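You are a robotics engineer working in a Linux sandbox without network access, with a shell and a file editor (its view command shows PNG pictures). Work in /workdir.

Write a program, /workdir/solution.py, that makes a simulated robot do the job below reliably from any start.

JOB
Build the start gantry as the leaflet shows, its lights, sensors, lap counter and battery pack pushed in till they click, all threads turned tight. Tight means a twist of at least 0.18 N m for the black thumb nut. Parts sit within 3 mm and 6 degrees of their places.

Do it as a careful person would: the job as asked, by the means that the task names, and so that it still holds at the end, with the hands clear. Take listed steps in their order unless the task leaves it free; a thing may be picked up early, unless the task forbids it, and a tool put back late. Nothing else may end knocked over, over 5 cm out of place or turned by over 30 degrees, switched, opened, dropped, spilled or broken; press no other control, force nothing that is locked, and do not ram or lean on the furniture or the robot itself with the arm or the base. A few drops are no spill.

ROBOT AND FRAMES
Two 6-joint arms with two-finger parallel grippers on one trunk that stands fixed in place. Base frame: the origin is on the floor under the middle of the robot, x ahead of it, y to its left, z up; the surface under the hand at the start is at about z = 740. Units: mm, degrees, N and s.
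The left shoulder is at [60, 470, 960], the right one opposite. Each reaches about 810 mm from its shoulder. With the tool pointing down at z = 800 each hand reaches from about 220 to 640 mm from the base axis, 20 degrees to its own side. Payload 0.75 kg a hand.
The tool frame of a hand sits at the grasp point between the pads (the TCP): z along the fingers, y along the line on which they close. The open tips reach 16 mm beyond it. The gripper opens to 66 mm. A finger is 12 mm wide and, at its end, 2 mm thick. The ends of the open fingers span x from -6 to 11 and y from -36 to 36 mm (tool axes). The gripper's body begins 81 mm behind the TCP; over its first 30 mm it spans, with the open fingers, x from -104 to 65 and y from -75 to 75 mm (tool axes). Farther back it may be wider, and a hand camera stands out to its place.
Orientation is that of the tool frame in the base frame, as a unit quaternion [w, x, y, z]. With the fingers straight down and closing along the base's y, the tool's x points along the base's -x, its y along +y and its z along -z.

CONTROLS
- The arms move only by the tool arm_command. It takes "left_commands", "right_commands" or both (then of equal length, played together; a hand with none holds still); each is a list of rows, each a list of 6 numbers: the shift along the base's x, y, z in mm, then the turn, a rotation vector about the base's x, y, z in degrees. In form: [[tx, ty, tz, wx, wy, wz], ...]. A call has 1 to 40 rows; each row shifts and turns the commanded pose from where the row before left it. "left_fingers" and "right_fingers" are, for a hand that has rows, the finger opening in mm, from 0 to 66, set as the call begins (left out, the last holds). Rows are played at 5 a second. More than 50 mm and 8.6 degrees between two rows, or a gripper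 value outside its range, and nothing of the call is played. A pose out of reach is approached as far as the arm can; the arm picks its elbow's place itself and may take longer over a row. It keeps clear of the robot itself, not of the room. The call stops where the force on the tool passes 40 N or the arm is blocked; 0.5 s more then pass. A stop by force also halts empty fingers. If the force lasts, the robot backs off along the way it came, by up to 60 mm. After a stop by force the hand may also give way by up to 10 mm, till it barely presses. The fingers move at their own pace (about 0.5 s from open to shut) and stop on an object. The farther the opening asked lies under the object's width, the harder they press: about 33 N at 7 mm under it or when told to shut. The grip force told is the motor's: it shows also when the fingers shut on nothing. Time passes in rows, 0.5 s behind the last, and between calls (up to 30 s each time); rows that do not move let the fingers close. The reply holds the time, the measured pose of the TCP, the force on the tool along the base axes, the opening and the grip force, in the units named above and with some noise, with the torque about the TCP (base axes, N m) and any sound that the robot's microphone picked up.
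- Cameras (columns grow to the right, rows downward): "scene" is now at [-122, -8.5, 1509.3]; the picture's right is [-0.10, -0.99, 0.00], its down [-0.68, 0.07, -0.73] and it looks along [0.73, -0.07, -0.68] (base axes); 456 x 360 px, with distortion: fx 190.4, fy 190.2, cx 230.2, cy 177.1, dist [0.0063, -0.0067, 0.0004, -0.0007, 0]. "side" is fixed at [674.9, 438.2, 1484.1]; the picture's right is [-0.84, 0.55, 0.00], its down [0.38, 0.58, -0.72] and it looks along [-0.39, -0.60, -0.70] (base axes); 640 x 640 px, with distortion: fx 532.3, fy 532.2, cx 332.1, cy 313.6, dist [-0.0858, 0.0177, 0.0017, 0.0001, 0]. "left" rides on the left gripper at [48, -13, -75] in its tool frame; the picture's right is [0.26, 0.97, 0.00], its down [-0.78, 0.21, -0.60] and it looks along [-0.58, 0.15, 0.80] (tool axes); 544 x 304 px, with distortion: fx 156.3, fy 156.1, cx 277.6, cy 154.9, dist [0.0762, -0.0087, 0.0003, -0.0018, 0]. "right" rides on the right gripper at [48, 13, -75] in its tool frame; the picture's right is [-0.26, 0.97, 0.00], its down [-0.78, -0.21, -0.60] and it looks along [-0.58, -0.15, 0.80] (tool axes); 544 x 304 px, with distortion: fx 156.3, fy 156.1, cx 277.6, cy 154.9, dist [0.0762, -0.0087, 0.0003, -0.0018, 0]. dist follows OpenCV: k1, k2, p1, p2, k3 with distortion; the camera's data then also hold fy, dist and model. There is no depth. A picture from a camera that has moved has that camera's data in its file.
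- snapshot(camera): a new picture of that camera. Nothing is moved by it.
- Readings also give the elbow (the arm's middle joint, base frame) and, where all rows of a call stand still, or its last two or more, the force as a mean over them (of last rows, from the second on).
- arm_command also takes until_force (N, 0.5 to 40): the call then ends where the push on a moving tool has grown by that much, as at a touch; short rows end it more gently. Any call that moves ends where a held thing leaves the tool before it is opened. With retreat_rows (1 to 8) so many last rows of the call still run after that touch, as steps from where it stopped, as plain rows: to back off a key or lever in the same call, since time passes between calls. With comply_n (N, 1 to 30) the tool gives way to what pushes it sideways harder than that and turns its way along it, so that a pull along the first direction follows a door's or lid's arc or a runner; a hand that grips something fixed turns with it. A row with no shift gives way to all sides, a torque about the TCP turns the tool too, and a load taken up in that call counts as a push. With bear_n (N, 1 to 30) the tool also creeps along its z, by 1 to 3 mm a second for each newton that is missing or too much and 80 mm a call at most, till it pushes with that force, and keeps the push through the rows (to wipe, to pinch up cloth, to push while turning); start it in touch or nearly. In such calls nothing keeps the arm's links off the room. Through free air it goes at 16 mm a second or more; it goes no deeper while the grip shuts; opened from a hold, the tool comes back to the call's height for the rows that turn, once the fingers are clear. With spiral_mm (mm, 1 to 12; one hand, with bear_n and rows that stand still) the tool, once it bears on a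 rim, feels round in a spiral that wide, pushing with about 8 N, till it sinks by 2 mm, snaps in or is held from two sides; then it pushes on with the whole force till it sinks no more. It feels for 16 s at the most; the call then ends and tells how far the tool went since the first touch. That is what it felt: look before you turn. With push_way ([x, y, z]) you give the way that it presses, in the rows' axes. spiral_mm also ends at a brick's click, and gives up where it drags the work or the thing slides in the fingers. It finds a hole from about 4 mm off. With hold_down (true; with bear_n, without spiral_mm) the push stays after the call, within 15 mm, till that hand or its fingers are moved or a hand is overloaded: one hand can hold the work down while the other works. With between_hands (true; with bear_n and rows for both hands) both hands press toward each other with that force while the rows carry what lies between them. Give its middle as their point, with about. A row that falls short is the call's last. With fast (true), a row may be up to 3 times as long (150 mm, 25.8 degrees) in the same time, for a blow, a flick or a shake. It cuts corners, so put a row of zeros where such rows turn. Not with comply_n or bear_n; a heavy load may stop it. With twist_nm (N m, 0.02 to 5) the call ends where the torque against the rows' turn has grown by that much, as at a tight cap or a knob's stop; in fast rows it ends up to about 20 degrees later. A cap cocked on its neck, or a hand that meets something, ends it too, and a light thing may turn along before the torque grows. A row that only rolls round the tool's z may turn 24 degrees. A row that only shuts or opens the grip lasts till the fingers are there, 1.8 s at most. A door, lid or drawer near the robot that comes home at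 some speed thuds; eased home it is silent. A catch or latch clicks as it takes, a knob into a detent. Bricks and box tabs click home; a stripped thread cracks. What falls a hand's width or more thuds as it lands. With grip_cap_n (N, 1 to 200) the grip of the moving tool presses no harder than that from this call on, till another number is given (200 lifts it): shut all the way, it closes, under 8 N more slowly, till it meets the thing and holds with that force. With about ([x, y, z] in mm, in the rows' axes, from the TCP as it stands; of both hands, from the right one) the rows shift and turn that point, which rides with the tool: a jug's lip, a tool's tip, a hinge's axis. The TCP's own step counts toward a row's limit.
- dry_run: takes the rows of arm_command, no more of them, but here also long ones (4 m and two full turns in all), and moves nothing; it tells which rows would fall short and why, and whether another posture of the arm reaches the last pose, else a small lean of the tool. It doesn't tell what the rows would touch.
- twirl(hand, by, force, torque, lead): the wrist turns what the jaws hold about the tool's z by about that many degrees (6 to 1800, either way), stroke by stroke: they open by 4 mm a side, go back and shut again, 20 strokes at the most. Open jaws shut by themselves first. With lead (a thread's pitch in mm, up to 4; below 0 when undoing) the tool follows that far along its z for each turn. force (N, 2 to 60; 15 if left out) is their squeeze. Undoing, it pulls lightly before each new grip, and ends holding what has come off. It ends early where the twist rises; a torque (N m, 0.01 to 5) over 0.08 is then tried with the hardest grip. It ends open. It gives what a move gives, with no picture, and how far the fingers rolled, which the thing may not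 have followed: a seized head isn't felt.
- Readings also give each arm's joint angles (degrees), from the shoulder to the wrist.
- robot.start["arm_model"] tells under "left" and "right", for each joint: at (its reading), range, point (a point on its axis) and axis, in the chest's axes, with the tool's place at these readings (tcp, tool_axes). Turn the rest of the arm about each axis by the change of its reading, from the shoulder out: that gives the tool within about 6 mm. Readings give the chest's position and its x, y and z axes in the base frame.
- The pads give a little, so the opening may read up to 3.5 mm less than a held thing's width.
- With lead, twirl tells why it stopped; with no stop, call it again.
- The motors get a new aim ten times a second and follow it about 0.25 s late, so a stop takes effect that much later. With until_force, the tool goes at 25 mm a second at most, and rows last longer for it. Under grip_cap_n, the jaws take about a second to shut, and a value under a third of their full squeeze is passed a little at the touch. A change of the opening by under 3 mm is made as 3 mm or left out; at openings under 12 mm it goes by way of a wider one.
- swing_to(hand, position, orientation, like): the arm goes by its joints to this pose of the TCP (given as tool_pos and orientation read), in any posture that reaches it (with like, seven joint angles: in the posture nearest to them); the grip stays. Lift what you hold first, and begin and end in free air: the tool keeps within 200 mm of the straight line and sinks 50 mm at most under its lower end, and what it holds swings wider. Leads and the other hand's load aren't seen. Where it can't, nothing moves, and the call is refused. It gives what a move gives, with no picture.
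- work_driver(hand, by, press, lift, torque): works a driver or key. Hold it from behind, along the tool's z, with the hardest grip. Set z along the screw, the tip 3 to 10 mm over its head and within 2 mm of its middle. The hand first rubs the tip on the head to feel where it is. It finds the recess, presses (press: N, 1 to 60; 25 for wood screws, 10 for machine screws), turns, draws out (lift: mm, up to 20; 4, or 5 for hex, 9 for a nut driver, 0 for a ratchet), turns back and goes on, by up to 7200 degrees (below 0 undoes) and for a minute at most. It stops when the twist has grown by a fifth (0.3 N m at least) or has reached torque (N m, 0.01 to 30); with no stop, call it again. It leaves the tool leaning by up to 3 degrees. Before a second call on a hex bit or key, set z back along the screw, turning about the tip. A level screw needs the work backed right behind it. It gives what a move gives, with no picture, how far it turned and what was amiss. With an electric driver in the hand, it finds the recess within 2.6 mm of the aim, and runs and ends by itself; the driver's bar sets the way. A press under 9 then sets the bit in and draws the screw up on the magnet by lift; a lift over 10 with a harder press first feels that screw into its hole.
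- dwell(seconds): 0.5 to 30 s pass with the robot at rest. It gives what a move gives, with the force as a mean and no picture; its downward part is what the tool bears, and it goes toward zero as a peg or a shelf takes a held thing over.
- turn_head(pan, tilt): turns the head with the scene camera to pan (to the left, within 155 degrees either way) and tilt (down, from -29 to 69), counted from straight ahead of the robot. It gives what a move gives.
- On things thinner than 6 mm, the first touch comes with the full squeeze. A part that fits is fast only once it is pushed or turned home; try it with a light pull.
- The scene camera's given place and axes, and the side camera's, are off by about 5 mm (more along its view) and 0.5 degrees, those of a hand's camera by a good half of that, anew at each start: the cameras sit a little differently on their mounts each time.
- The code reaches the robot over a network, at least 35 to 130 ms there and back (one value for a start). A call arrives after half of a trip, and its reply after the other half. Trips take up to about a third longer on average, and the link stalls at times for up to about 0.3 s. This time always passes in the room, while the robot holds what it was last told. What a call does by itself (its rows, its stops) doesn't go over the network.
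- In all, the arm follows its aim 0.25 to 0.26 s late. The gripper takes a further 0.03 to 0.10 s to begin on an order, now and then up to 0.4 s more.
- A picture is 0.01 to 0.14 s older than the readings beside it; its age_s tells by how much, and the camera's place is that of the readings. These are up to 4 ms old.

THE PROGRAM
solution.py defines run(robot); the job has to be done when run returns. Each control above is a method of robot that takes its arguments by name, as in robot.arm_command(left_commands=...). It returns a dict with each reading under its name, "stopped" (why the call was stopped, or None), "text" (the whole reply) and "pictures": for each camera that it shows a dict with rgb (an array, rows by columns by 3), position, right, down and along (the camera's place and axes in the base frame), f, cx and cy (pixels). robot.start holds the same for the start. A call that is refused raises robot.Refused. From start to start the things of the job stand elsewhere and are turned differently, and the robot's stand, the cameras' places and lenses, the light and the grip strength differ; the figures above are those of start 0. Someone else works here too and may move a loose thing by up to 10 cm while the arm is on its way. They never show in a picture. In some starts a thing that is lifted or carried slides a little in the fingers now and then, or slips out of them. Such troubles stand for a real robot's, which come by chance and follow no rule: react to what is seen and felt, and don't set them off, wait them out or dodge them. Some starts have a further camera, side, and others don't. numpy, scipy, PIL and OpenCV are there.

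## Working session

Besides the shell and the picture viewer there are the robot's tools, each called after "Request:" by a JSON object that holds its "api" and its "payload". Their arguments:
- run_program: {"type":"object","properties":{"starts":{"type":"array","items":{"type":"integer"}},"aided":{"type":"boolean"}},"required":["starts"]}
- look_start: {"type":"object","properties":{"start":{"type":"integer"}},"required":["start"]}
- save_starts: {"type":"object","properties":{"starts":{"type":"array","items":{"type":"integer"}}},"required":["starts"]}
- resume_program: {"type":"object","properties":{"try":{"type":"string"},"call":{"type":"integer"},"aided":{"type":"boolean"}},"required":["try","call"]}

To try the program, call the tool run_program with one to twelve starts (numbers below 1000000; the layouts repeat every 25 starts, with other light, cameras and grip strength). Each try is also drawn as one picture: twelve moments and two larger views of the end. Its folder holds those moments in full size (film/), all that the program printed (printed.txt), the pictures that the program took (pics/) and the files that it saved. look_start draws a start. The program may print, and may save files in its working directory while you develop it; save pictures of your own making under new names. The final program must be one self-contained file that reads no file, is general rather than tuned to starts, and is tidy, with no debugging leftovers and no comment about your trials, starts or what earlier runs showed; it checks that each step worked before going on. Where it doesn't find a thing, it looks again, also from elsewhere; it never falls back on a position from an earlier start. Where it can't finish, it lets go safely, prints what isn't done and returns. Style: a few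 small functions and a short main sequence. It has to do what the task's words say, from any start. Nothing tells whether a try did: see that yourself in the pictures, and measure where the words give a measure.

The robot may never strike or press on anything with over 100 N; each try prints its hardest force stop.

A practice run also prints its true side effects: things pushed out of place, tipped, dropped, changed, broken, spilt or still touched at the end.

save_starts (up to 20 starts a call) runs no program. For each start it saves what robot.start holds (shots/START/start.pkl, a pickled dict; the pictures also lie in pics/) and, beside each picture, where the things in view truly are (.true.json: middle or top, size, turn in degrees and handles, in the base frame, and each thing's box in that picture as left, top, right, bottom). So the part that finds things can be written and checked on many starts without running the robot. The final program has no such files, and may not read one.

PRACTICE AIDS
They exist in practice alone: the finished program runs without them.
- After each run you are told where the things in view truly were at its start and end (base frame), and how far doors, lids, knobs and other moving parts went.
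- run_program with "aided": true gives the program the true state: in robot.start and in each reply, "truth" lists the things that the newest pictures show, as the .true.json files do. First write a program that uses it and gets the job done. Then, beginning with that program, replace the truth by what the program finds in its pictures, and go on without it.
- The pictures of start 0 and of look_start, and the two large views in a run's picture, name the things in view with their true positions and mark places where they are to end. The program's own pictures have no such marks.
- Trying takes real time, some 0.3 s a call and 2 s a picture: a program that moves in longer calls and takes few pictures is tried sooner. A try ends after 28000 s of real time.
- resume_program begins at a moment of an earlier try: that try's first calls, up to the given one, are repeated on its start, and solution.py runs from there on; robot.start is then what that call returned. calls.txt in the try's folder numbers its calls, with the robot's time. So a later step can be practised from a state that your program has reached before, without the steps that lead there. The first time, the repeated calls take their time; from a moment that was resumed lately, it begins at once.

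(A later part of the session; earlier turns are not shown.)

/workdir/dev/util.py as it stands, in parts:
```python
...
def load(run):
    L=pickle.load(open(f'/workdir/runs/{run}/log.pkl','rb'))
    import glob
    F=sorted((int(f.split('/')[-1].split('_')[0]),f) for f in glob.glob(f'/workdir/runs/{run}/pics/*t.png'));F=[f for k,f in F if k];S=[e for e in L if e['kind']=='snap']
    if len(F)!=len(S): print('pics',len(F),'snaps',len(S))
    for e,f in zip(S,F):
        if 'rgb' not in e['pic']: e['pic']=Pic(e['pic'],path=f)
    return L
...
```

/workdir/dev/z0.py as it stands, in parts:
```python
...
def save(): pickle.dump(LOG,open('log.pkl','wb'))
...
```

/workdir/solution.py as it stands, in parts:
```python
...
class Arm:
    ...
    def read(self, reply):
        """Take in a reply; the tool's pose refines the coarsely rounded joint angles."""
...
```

View /workdir/runs/037_start337/film.png

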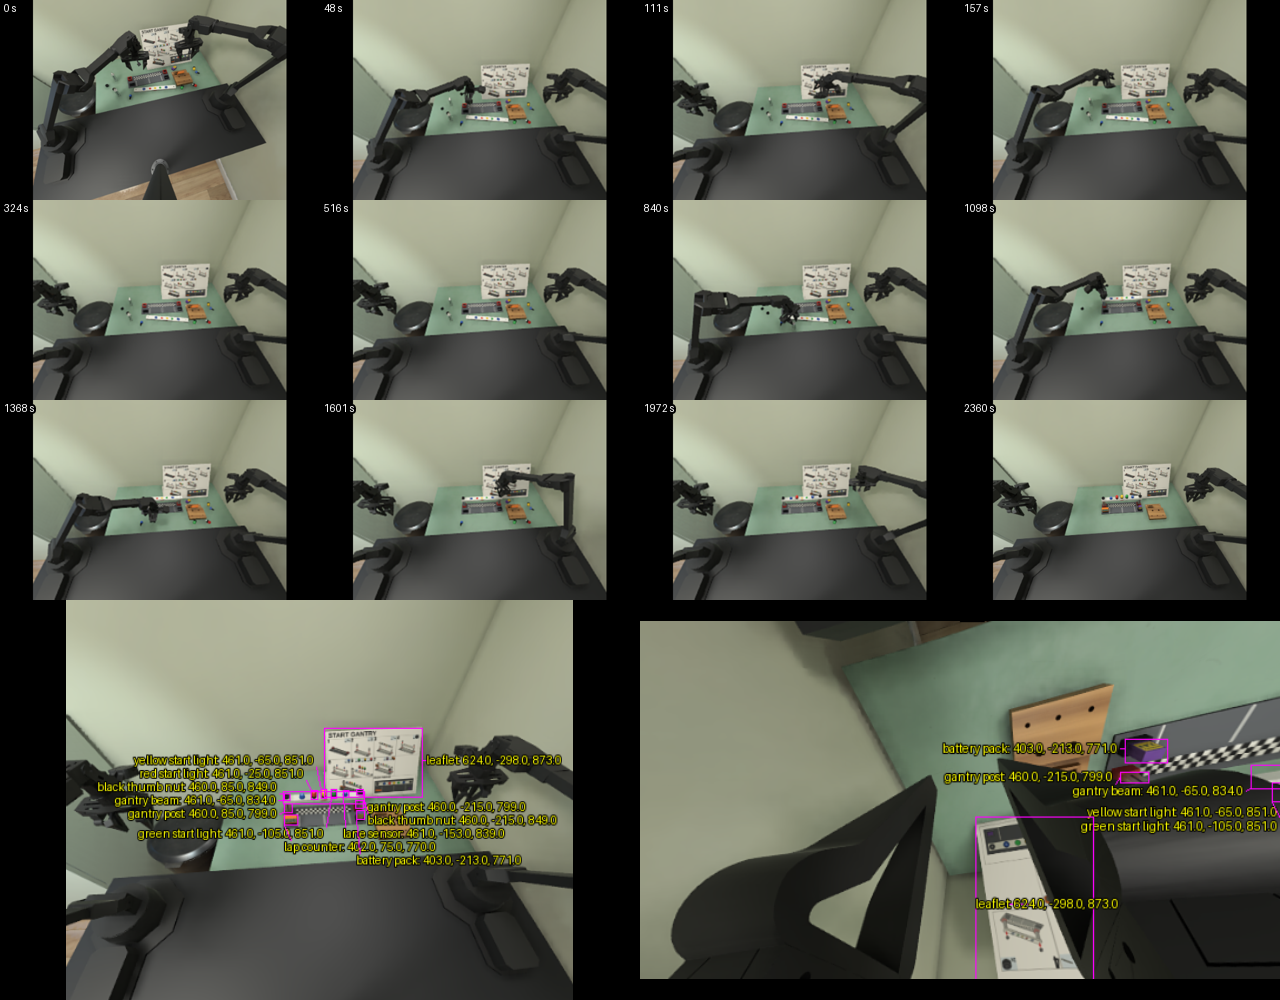

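```bash
cd /workdir; cmp solution.py dev/final_v2.py && echo same; wc -l solution.py; python3 -c "import ast,sys; ast.parse(open('solution.py').read()); print('parses')"; grep -nE "open\(|np\.load|pickle|truth|NOTE|imwrite|TODO|start [0-9]|run [0-9]" solution.py | head -20; grep -n "^import\|^from" solution.py; sed -n 1,60p solution.py
```

```text
same
2012 solution.py
parses
8:import re
9:from contextlib import suppress
11:import cv2
12:import numpy as np
13:from scipy.optimize import least_squares
14:from scipy.spatial import ConvexHull
15:from scipy.spatial.transform import Rotation
"""Builds the start gantry.

The head's camera finds the table and the base. Each arm then learns its own flaws from pictures of the base, and the
hands' cameras find the parts by fitting their shapes to colours and edges. Each part is taken, regrasped by way of the
table where need be, aimed at its seat by eye and felt into it. Every step is checked (by a picture, a click or the
torque) and is tried again after trouble.
"""
import re
from contextlib import suppress

import cv2
import numpy as np
from scipy.optimize import least_squares
from scipy.spatial import ConvexHull
from scipy.spatial.transform import Rotation

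# ---------------------------------------------------------------- geometry
# A pose is a 4x4 matrix, or a stack of them; lengths are in mm and angles in degrees.

X, Y, Z = np.eye(3)


def unit(v):
    return np.asarray(v, float) / (np.linalg.norm(v, axis=-1, keepdims=True) + 1e-12)


def rot(vector):
    return Rotation.from_rotvec(np.array(vector, float), degrees=True).as_matrix()


def grid(*ranges):
    return np.stack(np.meshgrid(*ranges, indexing='ij'), -1).astype(float)


def rotvec(R):
    return Rotation.from_matrix(np.array(R[..., :3, :3])).as_rotvec(degrees=True)


def angle(a, b):
    return float(np.degrees(np.arccos(np.clip(unit(a) @ unit(b), -1, 1))))


def wrap(a, period=360.0):
    return (a + period / 2) % period - period / 2


def heading(v):
    return float(np.degrees(np.arctan2(v[1], v[0])))


def level(azimuth):
    return rot(azimuth * Z) @ X


def align(a, b):
    """The shortest turn that takes direction a to direction b."""
    return rot(unit(np.cross(a, b) + 1e-6 * Y) * angle(a, b))


def pose(p=(0, 0, 0), R=np.eye(3)):
```

```bash
cd /workdir; ls runs | tail -15; for d in runs/037_*; do echo "== $d"; cat $d/printed.txt | head -20; done
```

```text
035_start332
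035_start333
036_start326
037_start337
037_start338
037_start339
037_start340
037_start341
037_start342
037_start343
037_start344
037_start345
037_start346
037_start347
037_start351
== runs/037_start337
Trying again, because there is no free way.
Trying again, because the post is out of reach.
The start gantry is built.
== runs/037_start338
Trying again, because the battery pack is not where it was.
The start gantry is built.
== runs/037_start339
Trying again, because the lap counter is not where it was.
The start gantry is built.
== runs/037_start340
The start gantry is built.
== runs/037_start341
Trying again, because the lap counter is not where it was.
Trying again, because the thumb nut is not where it was.
Trying again, because the red light is not where it was.
The start gantry is built.
== runs/037_start342
The start gantry is built.
== runs/037_start343
Trying again, because the green light is not where it was.
The start gantry is built.
== runs/037_start344
Trying again, because the thumb nut is not where it was.
Trying again, because the green light is not where it was.
The start gantry is built.
== runs/037_start345
Trying again, because the lap counter is not where it was.
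The start gantry is built.
== runs/037_start346
Trying again, because the yellow light is not where it was.
Trying again, because the yellow light is not where it was.
The start gantry is built.
== runs/037_start347
Trying again, because something is in the way of the left hand.
Trying again, because the lap counter is not where it was.
The start gantry is built.
== runs/037_start351
Trying again, because the lane sensor is not where it was.
The start gantry is built.
```

```bash
cd /workdir/runs/037_start337; ls; ls film; ls pics | wc -l; ls pics | head -30; head -60 calls.txt | cut -c1-200
```

```text
calls.txt
film
film.png
pics
printed.txt
solution.py
00_0s.png
01_48s.png
02_111s.png
03_157s.png
04_324s.png
05_516s.png
06_840s.png
07_1098s.png
08_1368s.png
09_1601s.png
10_1972s.png
11_2360s.png
346
000_left.json
000_left.png
000_right.json
000_right.png
000_scene.json
000_scene.png
000_side.json
000_side.png
007_scene.json
007_scene.png
011_left.json
011_left.png
015_left.json
015_left.png
020_left.json
020_left.png
025_left.json
025_left.png
031_left.json
031_left.png
036_left.json
036_left.png
042_right.json
042_right.png
045_right.json
045_right.png
050_right.json
050_right.png
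056_right.json
056_right.png
1 1.0 s swing_to
2 6.0 s arm_command
3 7.0 s swing_to
4 9.4 s arm_command
5 10.6 s turn_head
6 10.7 s snapshot
7 17.7 s arm_command
8 18.8 s dwell
9 18.8 s snapshot
10 22.5 s arm_command
11 23.5 s dwell
12 23.6 s snapshot
13 27.8 s arm_command
14 29.2 s arm_command
15 30.3 s dwell
16 30.4 s snapshot
17 34.6 s arm_command
18 38.2 s arm_command
19 39.4 s dwell
20 39.4 s snapshot
21 42.8 s arm_command
22 48.0 s arm_command
23 49.1 s dwell
24 49.1 s snapshot
25 58.2 s arm_command
26 59.6 s arm_command
27 60.7 s dwell
28 60.8 s snapshot
29 67.3 s arm_command
30 71.8 s arm_command
31 72.9 s dwell
32 73.0 s snapshot
33 76.1 s arm_command
34 77.1 s dwell
35 77.2 s snapshot
36 81.0 s arm_command
37 82.4 s arm_command
38 83.5 s dwell
39 83.5 s snapshot
40 87.1 s arm_command
41 91.0 s arm_command
42 92.1 s dwell
43 92.2 s snapshot
44 95.1 s arm_command
45 100.5 s arm_command
46 101.6 s dwell
47 101.7 s snapshot
48 110.8 s arm_command
49 112.6 s arm_command
50 113.7 s dwell
51 113.7 s snapshot
52 120.0 s arm_command
53 122.6 s arm_command
54 123.7 s dwell
55 123.7 s snapshot
56 126.4 s arm_command
57 127.5 s dwell
58 127.5 s snapshot
59 131.1 s arm_command
60 132.5 s arm_command
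```

```bash
cd /workdir; sed -n '/^def run(/,$p' solution.py
```

```text
def run(robot):
    world, steps = World(robot), list(STEPS)
    failure = persist(world, get_ready)
    if not failure:
        persist(world, make_way)
    while steps and not failure:
        failure = persist(world, install, *steps[0])
        steps = steps if failure else steps[1:]
    persist(world, clear_away)
    if failure:
        print(f'Stopped because {failure}. Not done:', ', '.join(sort.name for sort, *_ in steps))
    else:
        print('The start gantry is built.')
```

```bash
cd /workdir/runs/037_start337; python3 - <<'E'
from PIL import Image
import glob
fs=sorted(glob.glob('film/*.png'))
ims=[Image.open(f).convert('RGB') for f in fs]
print([i.size for i in ims][:2])
w,h=ims[0].size
s=480/w
W,H=int(w*s),int(h*s)
M=Image.new('RGB',(4*W,3*H))
for k,i in enumerate(ims): M.paste(i.resize((W,H),Image.LANCZOS),((k%4)*W,(k//4)*H))
M.save('/tmp/f337.png')
E
ls pics | grep scene.png
```

```text
[(640, 400), (640, 400)]
000_scene.png
007_scene.png
```

View /tmp/f337.png

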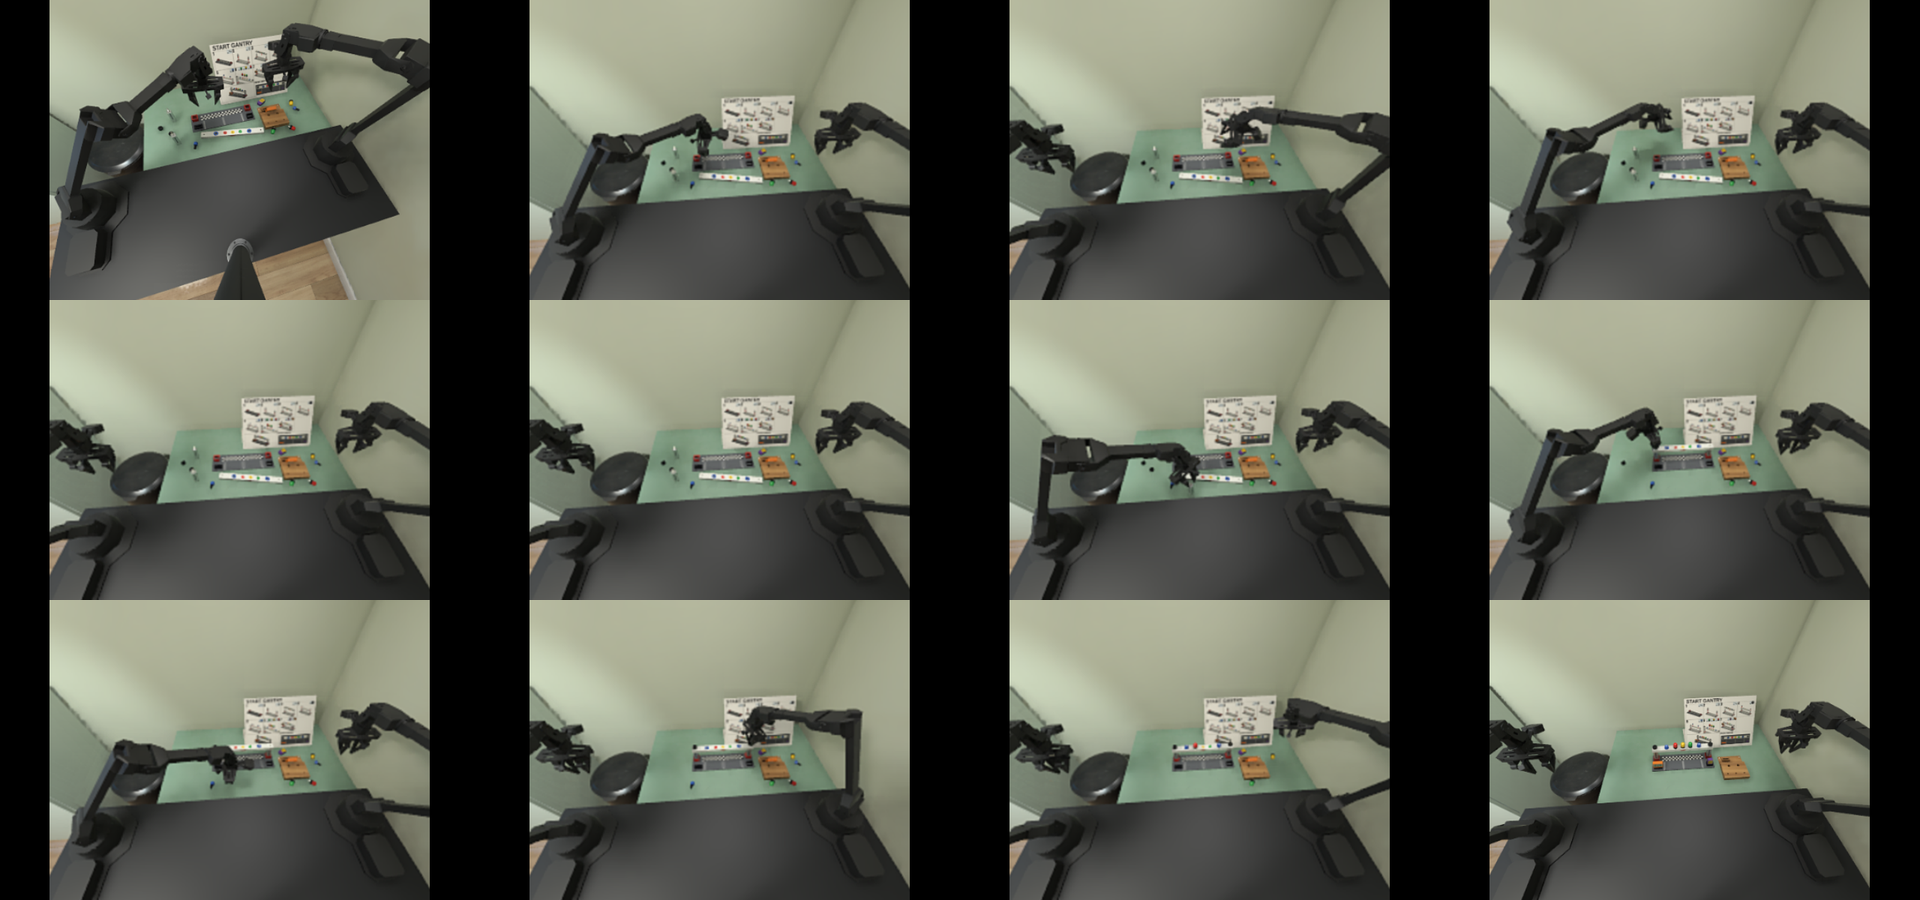

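```bash
cd /workdir/runs/037_start337; python3 - <<'E'
import cv2,glob,numpy as np
fs=sorted(glob.glob('film/*.png'))
ref=cv2.imread(fs[4],0).astype(np.float32)
t=ref[130:150,330:410]
for f in fs[1:]:
    g=cv2.imread(f,0).astype(np.float32)
    r=cv2.matchTemplate(g[115:165,310:430],t,cv2.TM_CCOEFF_NORMED)
    _,m,_,l=cv2.minMaxLoc(r)
    print(f,round(m,2),l[0]-20,l[1]-15)
E
awk '$2>500 && $2<850' calls.txt | awk '{printf "%s:%s:%s ", $1,$2,$4} END{print ""}' | fold -w 200
cd /workdir; grep -n "leaflet\|LEAFLET" solution.py
```

```text
film/01_48s.png 1.0 0 0
film/02_111s.png 0.65 0 0
film/03_157s.png 1.0 0 0
film/04_324s.png 1.0 0 0
film/05_516s.png 0.99 0 0
film/06_840s.png 0.94 3 0
film/07_1098s.png 0.94 3 0
film/08_1368s.png 0.94 3 0
film/09_1601s.png 0.41 2 0
film/10_1972s.png 0.94 3 0
film/11_2360s.png 0.87 3 0
213:501.3:arm_command 214:502.4:dwell 215:502.5:snapshot 216:504.9:arm_command 217:506.0:dwell 218:506.1:snapshot 219:516.1:arm_command 220:517.1:arm_command 221:521.1:arm_command 222:521.9:swing_to 2
23:522.9:dwell 224:523.0:snapshot 225:524.4:arm_command 226:526.8:arm_command 227:529.2:arm_command 228:531.6:arm_command 229:533.4:arm_command 230:535.2:arm_command 231:537.0:arm_command 232:538.9:ar
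m_command 233:545.0:arm_command 234:545.8:swing_to 235:546.9:dwell 236:546.9:snapshot 237:550.7:arm_command 238:553.1:arm_command 239:554.2:dwell 240:554.2:snapshot 241:558.6:arm_command 242:560.4:arm
_command 243:561.4:dwell 244:561.5:snapshot 245:564.7:arm_command 246:565.9:arm_command 247:567.1:arm_command 248:568.2:dwell 249:568.2:snapshot 250:570.5:swing_to 251:572.1:arm_command 252:573.9:arm_
command 253:575.0:dwell 254:575.0:snapshot 255:576.9:arm_command 256:578.8:arm_command 257:583.7:arm_command 258:591.6:arm_command 259:592.6:dwell 260:592.7:snapshot 261:595.4:arm_command 262:596.5:dw
ell 263:596.6:snapshot 264:600.1:arm_command 265:601.1:dwell 266:601.2:snapshot 267:615.4:arm_command 268:620.4:arm_command 269:621.8:arm_command 270:622.9:dwell 271:622.9:snapshot 272:641.8:arm_comma
nd 273:643.6:arm_command 274:644.6:dwell 275:644.7:snapshot 276:671.2:arm_command 277:673.8:arm_command 278:674.9:dwell 279:674.9:snapshot 280:712.6:arm_command 281:713.6:arm_command 282:716.2:arm_com
mand 283:717.3:dwell 284:717.3:snapshot 285:719.8:arm_command 286:720.8:dwell 287:720.9:snapshot 288:723.7:arm_command 289:724.7:dwell 290:724.8:snapshot 291:727.4:arm_command 292:728.4:dwell 293:728.
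5:snapshot 294:732.1:arm_command 295:733.1:dwell 296:733.2:snapshot 297:736.0:arm_command 298:737.0:dwell 299:737.1:snapshot 300:741.3:arm_command 301:742.4:dwell 302:742.5:snapshot 303:744.9:arm_comm
and 304:745.9:dwell 305:746.0:snapshot 306:751.4:arm_command 307:752.9:arm_command 308:754.0:dwell 309:754.0:snapshot 310:762.0:arm_command 311:765.3:arm_command 312:766.3:dwell 313:766.4:snapshot 314
:768.6:arm_command 315:769.7:dwell 316:769.8:snapshot 317:772.5:arm_command 318:773.6:dwell 319:773.7:snapshot 320:776.2:arm_command 321:777.3:dwell 322:777.4:snapshot 323:780.2:arm_command 324:781.2:
dwell 325:781.3:snapshot 326:784.1:arm_command 327:785.1:dwell 328:785.2:snapshot 329:787.7:arm_command 330:788.8:dwell 331:788.9:snapshot 332:797.3:arm_command 333:798.3:arm_command 334:802.8:arm_com
mand 335:803.6:swing_to 336:804.7:dwell 337:804.7:snapshot 338:806.0:arm_command 339:808.3:arm_command 340:810.1:arm_command 341:811.9:arm_command 342:813.9:arm_command 343:815.9:arm_command 344:826.5
:arm_command 345:828.3:arm_command 346:829.1:swing_to 347:830.2:dwell 348:830.2:snapshot 349:833.8:arm_command 350:835.4:arm_command 351:836.2:swing_to 352:837.8:arm_command 353:839.6:arm_command 354:
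845.8:arm_command 355:846.7:arm_command 
275:LEAFLET = Shape(*[box((0, 3), (y, y + 105), (z, z + 99), 'white') for y in range(-210, 210, 105) for z in (0, 99, 198)])
276:LEAFLET_FOOT = Shape(box(0, span(0, 420), (0, 110), 'white', face=-X),
802:        self.base, self.holder, self.leaflet = Thing(BASE), Thing(HOLDER), Thing(LEAFLET)
809:        return [(thing.shape, thing.T) for thing in [self.base, self.holder, self.leaflet] + self.parts
1041:    """Find the table, the base, the holder and the leaflet roughly with the head's camera."""
1047:    looks = [(BLURRED_BASE, pose()), (HOLDER, pose()), (LEAFLET_FOOT, EASEL)]
1048:    for thing, (shape, tilt) in zip([world.base, world.holder, world.leaflet], looks):
1116:        behind, aside, _ = apply(inv(world.leaflet.T), target)
1167:    behind, aside, _ = np.moveaxis(apply(inv(world.leaflet.T), places), -1, 0)
1322:    """Fit the holder and the leaflet to the hands' pictures."""
1323:    for thing in (world.holder, world.leaflet):
1396:    behind, aside, _ = apply(inv(world.leaflet.T), spots).T
1886:# In the leaflet's order: the sort, the place of its foot on the base, how deep it enters there, and how it is put in.
1963:    """Do one step of the leaflet, as far as that is still to do."""
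```

```bash
cd /workdir; sed -n '/^def make_way/,/^def run(/p' solution.py
```

```text
def make_way(world):
    """Bring forward the loose parts that the gantry is going to put out of reach."""
    gantry = [(sort.shape, world.base.T @ pose(place)) for sort, place, *_ in STEPS]
    for part in [part for part in world.parts if part.sort not in (POSTS, BEAMS)]:
        seat = next(pose(place) for sort, place, *_ in STEPS if sort is part.sort)
        now, later = (grasp_costs(world, part.sort, part.T, grasps(part.sort), world.obstacles(part) + coming).min()
                      for coming in ([], gantry))
        if any(arm.held is part for arm in world.arms) or later > max(now + 3, BLOCKED):
            next_move(world, [part], seat, gantry)
            while any(arm.held for arm in world.arms):
                next_move(world, [part], seat, gantry)


def install(world, sort, place, depth, put_in):
    """Do one step of the leaflet, as far as that is still to do."""
    parts = [part for part in world.parts if part.sort is sort]
    for _ in range(10):
        seated = [part for part in parts if part.seat is not None and part.seat[1, 3] * place[1] >= 0]
        if seated:
            return tighten(world, seated[0]) if sort is NUTS else None
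        arm = next_move(world, [part for part in parts if part.seat is None], pose(place))
        if arm:
            put_in(arm, pose(place), depth)
    raise Trouble(f'there is no way to bring the {sort.name} to its place')


def clear_away(world):
    """Set down whatever is held, and take the hands clear."""
    for arm in world.arms:
        if arm.held:
            put_aside(arm)
    for arm in world.arms:
        park(arm)


def persist(world, action, *arguments):
    """Do something, and try it again after trouble. Returns the last trouble if all attempts fail."""
    failure = None
    for _ in range(12):
        try:
            if failure:
                print(f'Trying again, because {failure}.')
                back_off(world)
                if action is not clear_away:
                    regain(world)
            return action(world, *arguments)
        except (Trouble, ValueError, IndexError, cv2.error) as trouble:
            failure = str(trouble)
    return failure


def run(robot):
```

```bash
cd /workdir/runs/037_start337; python3 - <<'E'
import json,glob,numpy as np,os
fs=sorted(glob.glob('pics/*.json'))
print(json.load(open(fs[10])).keys())
for k,f in enumerate(fs):
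    n=int(os.path.basename(f)[:3]) if os.path.basename(f)[:4].rstrip('_').isdigit() and os.path.basename(f)[3]=='_' else int(os.path.basename(f).split('_')[0])
    if 150<=n<=345:
        j=json.load(open(f))
        print(os.path.basename(f), np.round(j['position']), np.round(j['along'],2))
E
sed -n '/^def survey/,/^def [a-z_]*(.*):$/p' /workdir/solution.py | head -60; grep -n "^def \|^class " /workdir/solution.py | sed -n 40,200p | awk -F'[:( ]' '{printf "%s:%s ", $1,$3} END{print ""}' | fold -w 200
```

```text
dict_keys(['position', 'right', 'down', 'along', 'f', 'cx', 'cy', 'fy', 'dist', 'model', 'age_s'])
151_left.json [282. 440. 924.] [ 0.17 -0.62 -0.76]
154_left.json [429. 446. 927.] [ 0.17 -0.63 -0.76]
157_left.json [648. 372. 956.] [-0.39 -0.5  -0.77]
161_left.json [645. 230. 953.] [-0.43 -0.48 -0.77]
164_left.json [560. 306. 840.] [-0.55 -0.81 -0.2 ]
167_left.json [167. 137. 960.] [ 0.55 -0.11 -0.83]
170_left.json [176. -76. 963.] [ 0.52  0.19 -0.83]
176_right.json [ 517. -123.  962.] [-0.44  0.43 -0.79]
179_right.json [ 598. -159.  958.] [-0.2   0.57 -0.79]
182_right.json [ 549. -226.  962.] [-0.58  0.16 -0.8 ]
186_right.json [ 174. -175.  964.] [ 0.36 -0.26 -0.9 ]
191_right.json [ 177. -467.  940.] [ 0.58  0.43 -0.69]
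195_right.json [ 550. -308.  960.] [-0.58 -0.12 -0.81]
200_right.json [ 635. -525.  990.] [-0.3   0.02 -0.95]
206_left.json [205. 305. 978.] [ 0.4  -0.09 -0.91]
209_left.json [352. 273. 980.] [ 0.37  0.12 -0.92]
212_left.json [515. 242. 978.] [ 0.24  0.3  -0.92]
215_left.json [517.  82. 977.] [ 0.23  0.3  -0.93]
219_left.json [505.  84. 980.] [-0.36  0.26 -0.9 ]
222_left.json [327.  48. 977.] [-0.19  0.39 -0.9 ]
225_left.json [210. -48. 978.] [ 0.35  0.15 -0.92]
228_left.json [359. -43. 979.] [ 0.36  0.13 -0.92]
231_left.json [482.  -6. 962.] [ 0.4   0.04 -0.92]
236_right.json [ 363. -240.  981.] [ 0.42  0.12 -0.9 ]
239_right.json [ 244. -274.  980.] [ 0.31  0.32 -0.9 ]
242_right.json [ 213. -323.  979.] [ 0.42 -0.08 -0.9 ]
245_right.json [ 363. -319.  979.] [ 0.42 -0.08 -0.9 ]
248_right.json [ 477. -467.  959.] [ 0.58 -0.1  -0.81]
251_right.json [ 398. -446.  978.] [ 0.32 -0.28 -0.9 ]
254_right.json [ 346. -488.  985.] [-0.06 -0.13 -0.99]
261_left.json [320. 170. 941.] [ 0.24  0.24 -0.94]
274_left.json [481.  68. 946.] [-0.22  0.3  -0.93]
278_left.json [482.  66. 926.] [-0.23  0.32 -0.92]
282_left.json [481.  65. 917.] [-0.23  0.31 -0.92]
287_left.json [482.  65. 901.] [-0.23  0.32 -0.92]
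293_left.json [483.  63. 938.] [-0.23  0.31 -0.92]
299_right.json [ 502. -116.  916.] [ 0.38  0.17 -0.91]
302_right.json [502.   6. 915.] [ 0.39 -0.13 -0.91]
305_right.json [ 490. -230.  892.] [ 0.46  0.43 -0.77]
311_right.json [514. -18. 833.] [ 0.61 -0.56 -0.56]
315_right.json [ 449. -125.  862.] [ 0.47 -0.41 -0.78]
320_right.json [524. -82. 884.] [-0.05 -0.45 -0.89]
326_left.json [206. 304. 979.] [ 0.4  -0.09 -0.91]
329_left.json [357. 311. 978.] [ 0.41 -0.09 -0.91]
332_left.json [499. 361. 966.] [ 0.41 -0.2  -0.89]
335_left.json [505. 203. 968.] [ 0.4 -0.2 -0.9]
338_left.json [386. 185. 977.] [ 0.31 -0.3  -0.9 ]
341_left.json [272. 193. 976.] [ 0.13 -0.42 -0.9 ]
344_left.json [236.  31. 969.] [ 0.1  -0.44 -0.89]
def survey(world, earlier):
    """Pictures of the whole table from the hands, from other sides than the earlier ones."""
    low, high = world.bounds
    xs, ys = np.arange(max(low[0], 200) + 70, high[0] - 100, 150), np.linspace(high[1] - 100, low[1] + 120, 6)
    targets = grid(xs, ys, TABLE)[:, :, 0].swapaxes(0, 1)
    targets[1::2] = targets[1::2, ::-1].copy()
    views = []
    for target in targets.reshape(-1, 3):
        behind, aside, _ = apply(inv(world.leaflet.T), target)
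        if behind < 0 or abs(aside) > 210:
            views.append(look_at(world, target, 250, 70, earlier))
    return [view for view in views if view]


# ---------------------------------------------------------------- finding the parts

SURE = 0.8  # the quality from which a pose is trusted


def fit(world, things, views, frame, spread, reaches=(4, 3, 2), others=()):
550:fit_edges 599:shoulder 603:chain 615:unchain 630:jacobian 636:gravity 655:Flaws 673:Arm 770:Trouble 774:Stopped 778:Lost 786:Thing 798:World 827:hand_balls 845:hand_at 850:pinch 855:crowding 873:s
train 879:risk 899:aimed 905:covered 913:raised 919:ladder 930:travel 952:glide 962:park 969:take_turn 977:look 988:viewpoint 1006:look_at 1021:patch_sizes 1027:find_table 1040:overview 1061:sight_bas
e 1076:fit_flaws 1086:calibrate 1108:survey 1127:fit 1143:resting 1149:guesses 1160:gatherings 1177:clearest 1184:propped 1190:unrest 1198:polish 1214:appraise 1221:alike 1226:oddness 1231:flips 1238:
candidates 1250:locate 1270:search 1295:find 1321:place_fixtures 1330:find_base 1353:grasps 1366:effort 1391:free_spots 1402:placements 1416:grasp_costs 1423:plan 1460:cheapest 1478:joints_for 1485:wi
thin_reach 1491:approach 1502:settle 1520:sink 1528:wiggle 1540:best_spin 1548:pick 1580:pinched 1587:check_grip 1608:shift_grip 1618:let_go 1626:set_down 1640:put_aside 1649:sight_gantry 1669:take_ai
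m 1678:feel_depth 1688:enter 1715:feed 1725:push 1738:leave 1743:inspect 1754:drive_in 1779:click_in 1783:slide_in 1799:stroke 1812:start_nut 1827:twist 1832:spin 1846:prove 1857:tighten 1895:get_read
y 1907:back_off 1917:regain 1928:next_move 1949:make_way 1962:install 1975:clear_away 1984:persist 2000:run 
```

```bash
cd /workdir/runs/037_start337; python3 - <<'E'
from PIL import Image, ImageDraw
import glob,os
names=['231_left','236_right','261_left','274_left','287_left','293_left','299_right','302_right','305_right','311_right','315_right','320_right']
M=Image.new('RGB',(3*544,4*304))
for k,n in enumerate(names):
    i=Image.open(f'pics/{n}.png').convert('RGB'); ImageDraw.Draw(i).text((4,4),n,fill=(255,0,0))
    M.paste(i,((k%3)*544,(k//3)*304))
M.save('/tmp/h337.png')
E
sed -n 820,1020p /workdir/solution.py
```

```text
        turn = rot(heading(T[:3, 0]) * Z)
        self.base.T = pose([*(apply(T, place) - turn @ place)[:2], TABLE], turn)
        for part in self.parts:
            if part.seat is not None:
                part.T = self.base.T @ part.seat


def hand_balls():
    """Balls that fill the hand, with a margin: x, y, z, radius, and the share of the opening that is added to y."""
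    balls = [(53, 0, -85, 24, 0), (30, 0, -92, 16, 0), (-4, 0, -120, 36, 0), (0, 0, -160, 48, 0), (0, 0, -200, 48, 0)]
    balls += [(x, y, -92, 19, 0) for x in (-9, 4) for y in np.linspace(-61, 61, 7)]
    for back in (1, 5, 10, 16, 23, 31, 40, 50, 61, 72):
        radius = min(0.8 + 0.19 * back, 11)
        balls += [(x, side * (min(1.4 + 0.4 * back, 27) - radius), TIPS[2] - back, radius + 0.05 * back, side / 2)
                  for x in np.linspace(radius - 2.2 - back / 3, 8.1 + 0.25 * back - radius, 3) for side in (-1, 1)]
    return np.array(balls + [(-50, 0, -128, 26, 0), (-78, 0, -122, 34, 0), (-92, 0, -114, 32, 0)])


HAND = hand_balls()
UNKNOWN = Shape(box((0, 1500), (-1500, 1500), (-500, 0), 'table'), dots=20)
TRUNK = Shape(box((-400, 182), (-700, 700), (700, 840), 'black'),
              *[lathe([(r, 800), (r, top)], 'black', 60, y)
                for y in (-470, 470) for r, top in [(100, 870), (65, 1000)]])


def hand_at(tools, openings):
    """The middles of the hand's balls."""
    return apply(tools, HAND[:, :3]) + (np.reshape(openings, (-1, 1)) * HAND[:, 4])[..., None] * tools[:, None, :3, 1]


def pinch(gaps, margin):
    """The cost of leaving so little room: 0 with the margin, 1 at a touch and steeply more beyond."""
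    return np.clip(1 - gaps / margin, 0, 1) ** 2 + 4 * np.maximum(-gaps, 0)


def crowding(balls, radii, things, margin):
    """For each set of balls, the cost of how near it comes to the things."""
    cost, reach = np.zeros(len(balls)), radii + margin
    low, high = (balls - reach[:, None]).min(1), (balls + reach[:, None]).max(1)
    for shape, T in things:
        corners = apply(T, shape.points)
        sets = np.flatnonzero(((high > corners.min(0)) & (low < corners.max(0))).all(1))
        n, m = np.nonzero(balls[sets, :, 2] - reach < corners[:, 2].max())
        local = apply(inv(T), balls[sets[n], m])
        near = (np.abs(local - shape.middle) < np.ptp(shape.points, axis=0) / 2 + reach[m, None]).all(1)
        if near.any():
            gaps = np.min([s.distance(local[near]) for s in shape.solids if not s.flat], 0) - radii[m[near]]
            least = np.full(len(balls), np.inf)
            np.minimum.at(least, sets[n[near]], gaps)
            cost += pinch(least, margin)
    return cost


def strain(q):
    """The cost of joint angles near their limits; infinite beyond them."""
    room = np.nan_to_num(np.minimum(q - LOWEST, HIGHEST - q), nan=-1)
    return np.where(room.min(1) > 0, 2 * (np.clip(1 - room / [20, 15, 19, 20, 20, 15], 0, 1) ** 2).sum(1), np.inf)


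def risk(arm, q, openings, things, margin, laden=False):
    """The cost of how near the arm (if laden, with its part) comes to the things and the robot at these angles."""
    tools = arm.flaws.tools(q)
    hand, joints = hand_at(tools, openings), chain(arm.side, q)[1] + arm.flaws.foot
    forearm = joints[:, 3:4] + np.linspace(0.1, 1, 9)[:, None] * (joints[:, 2:3] - joints[:, 3:4])
    folded = (np.linalg.norm(hand[:, -2:, None] - forearm[:, None, :3], axis=3) - HAND[-2:, 3:4]).min((1, 2)) - 24
    things = things + [(TRUNK, pose(arm.flaws.foot))]
    cost = crowding(np.hstack([hand, forearm]), np.r_[HAND[:, 3], [38] * 9], things, margin) + pinch(folded, 5)
    if laden:
        dots = arm.held.shape.dots[::len(arm.held.shape.dots) // 80]
        cost += crowding(apply(tools @ arm.grip, dots), np.zeros(len(dots)), things, margin)
    return cost


# ---------------------------------------------------------------- moving about

DOWN = np.diag([-1.0, 1, -1])
BLOCKED = 8.0  # a cost that is too high to take


def aimed(azimuth, lean, roll=0.0):
    """The tool pointing down, leaned so that it points toward the azimuth, and rolled."""
    swung, leaned, rolled = (rot(np.multiply.outer(*turn)) for turn in [(azimuth, Z), (lean, -Y), (roll, Z)])
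    return swung @ leaned @ DOWN @ rolled


def covered(world, tools):
    """Whether the fingertips reach under the beam of the gantry."""
    beam = next(part for part in world.parts if part.sort is BEAMS)
    if beam.seat is None:
        return np.zeros(tools.shape[:-2], bool)
    return (np.abs((inv(beam.T) @ tools)[..., :3, :] @ [*TIPS, 1] + 60 * Z) < [40, 195, 40]).all(-1)


def raised(arm, tools, height):
    """The tools moved up as steeply as fingers round a part allow; under the beam, back along the fingers."""
    up = unit(Z - tools[..., :3, 1] * tools[..., 2:3, 1])
    return shifted(tools, height * np.where(covered(arm.world, tools)[..., None], -tools[..., :3, 2], up))


def ladder(arm, q):
    """Joint angles for the same tool pose, for higher ones nearer the shoulder, and for the arm drawn in."""
    tool = arm.flaws.tools(q[None])[0]
    inward = unit((shoulder(arm.side) - tool[:3, 3]) * [1, 1, 0])
    shifts = np.array([45 * Z, 100 * Z + 15 * inward, 170 * Z + 50 * inward])
    if covered(arm.world, tool):
        shifts = np.vstack([0 * Z, shifts]) - 70 * tool[:3, 2]
    rungs = arm.flaws.joints(shifted(tool, shifts))
    return [q, *rungs[np.isfinite(strain(rungs))], np.array([q[0], -18, 112, 0, 86, q[5]])]


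def travel(arm, tool):
    """Take the tool to a pose by the shortest of several ways that keeps clear of everything."""
    goal, things = arm.flaws.joints(tool)[0], arm.world.obstacles()
    if np.isinf(strain(goal[None])[0]):
        raise Trouble('a place is out of reach')
    limit = 4 + risk(arm, np.array([arm.q, goal]), arm.width, things, 22, arm.held).max()

    def toll(a, b):
        costs = risk(arm, arm.between(a, b, 0.7), arm.width, things, 22, arm.held)
        return 0.3 + 0.1 * len(costs) + costs.sum() + 1000 * (costs.max() > limit)

    stops, routes = ladder(arm, arm.q) + ladder(arm, goal)[::-1], [(0, [])]
    for j, stop in enumerate(stops[1:], 1):
        routes.append(min((cost + toll(stops[i], stop), route + [j]) for i, (cost, route) in enumerate(routes)))
    cost, route = routes[-1]
    if cost > 1000:
        raise Stopped('there is no free way')
    arm.trim, arm.trims = 0, 0
    for j in route:
        arm.follow(arm.between(arm.q, stops[j], 0.6 if arm.held else 1.0))


def glide(arm, tool, stride=12.0):
    """Take the tool to a pose in a straight line."""
    step = difference(tool, arm.tool)
    count = int(max(np.linalg.norm(step[:3]) / stride, np.linalg.norm(step[3:]) / 4)) + 1
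    path = arm.flaws.joints(nudged(arm.tool, np.outer(np.arange(1, count + 1) / count, step)))
    path = path[np.isfinite(path).all(1)]
    if len(path):
        arm.follow(np.clip(path, LOWEST - 3, HIGHEST + 3))


def park(arm):
    """Take the arm out of the other's way, unless it is there."""
    tool = pose([270, -470 * arm.side, 1000], aimed(0, 0))
    if np.linalg.norm(difference(tool, arm.tool)) > 30:
        travel(arm, tool)


def take_turn(arm):
    for other in arm.world.arms:
        if other is not arm:
            park(other)


# ---------------------------------------------------------------- looking

def look(arm):
    """A picture from the hand's camera, with the fingers marked as hiding what lies behind them."""
    arm.read(arm.robot.dwell(seconds=0.5))
    view = View(arm.robot.snapshot(camera=arm.name)['pictures'][arm.name], arm.tool @ arm.flaws.mount)
    view.balance(grid(*np.linspace(*arm.world.bounds, 80).T[:2], TABLE).reshape(-1, 3), arm.table)
    arm.table = view.table if arm.table is None else arm.table
    view.fingers = [(FINGERS[s], inv(arm.flaws.mount) @ pose(s * (arm.width + 1) / 2 * Y)) for s in (-1, 1)]
    view.explain(view.fingers)
    return view


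def viewpoint(arm, target, distance, elevation=70, earlier=()):
    """A tool pose that shows the target from about that far and high, but not from where earlier views saw it."""
    turns = aimed(*grid(np.arange(0, 360, 30), [0, 20, 40, 60], np.arange(-150, 181, 30)).reshape(-1, 3).T)
    tools = pose(target - turns @ apply(arm.flaws.mount, distance * unit([0, -0.15, 1])), turns)
    q, lines = arm.flaws.joints(tools), unit((tools @ arm.flaws.mount)[:, :3, 3] - target)
    cost = strain(q) + np.nan_to_num(np.abs(q - arm.q)).max(1) / 120
    cost += ((np.degrees(np.arcsin(lines[:, 2])) - elevation) / 20) ** 2
    for view in earlier:
        cost += 4 * np.exp((lines @ unit(view.camera[:3, 3] - target) - 1) / 0.12)
    best = np.argsort(cost)[:min(150, np.isfinite(cost).sum())]
    if not len(best):
        return np.inf, None
    depths = cast([(shape, pose(-target - 20 * Z) @ T) for shape, T in arm.world.things()], lines[best])[0]
    hidden = (depths > 25) & (depths < distance)
    cost = cost[best] + 3 * risk(arm, q[best], 66, arm.world.obstacles(), 20) + 3 * hidden
    return cost.min(), tools[best[cost.argmin()]]


def look_at(world, target, distance, elevation=70, earlier=()):
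    """A picture of the target by the free arm that is best placed for it, or None."""
    arms = [arm for arm in world.arms if not arm.held]
    choices = [viewpoint(arm, target, distance, elevation, earlier) for arm in arms]
    costs = [cost + np.linalg.norm(target - arm.tool[:3, 3]) / 400 for arm, (cost, _) in zip(arms, choices)]
    best = int(np.argmin(costs))
    if costs[best] > 2 * BLOCKED:
        return None
    take_turn(arms[best])
    if arms[best].width < 60:
        arms[best].fingers(66, 1)
    travel(arms[best], choices[best][1])
    return look(arms[best])
```

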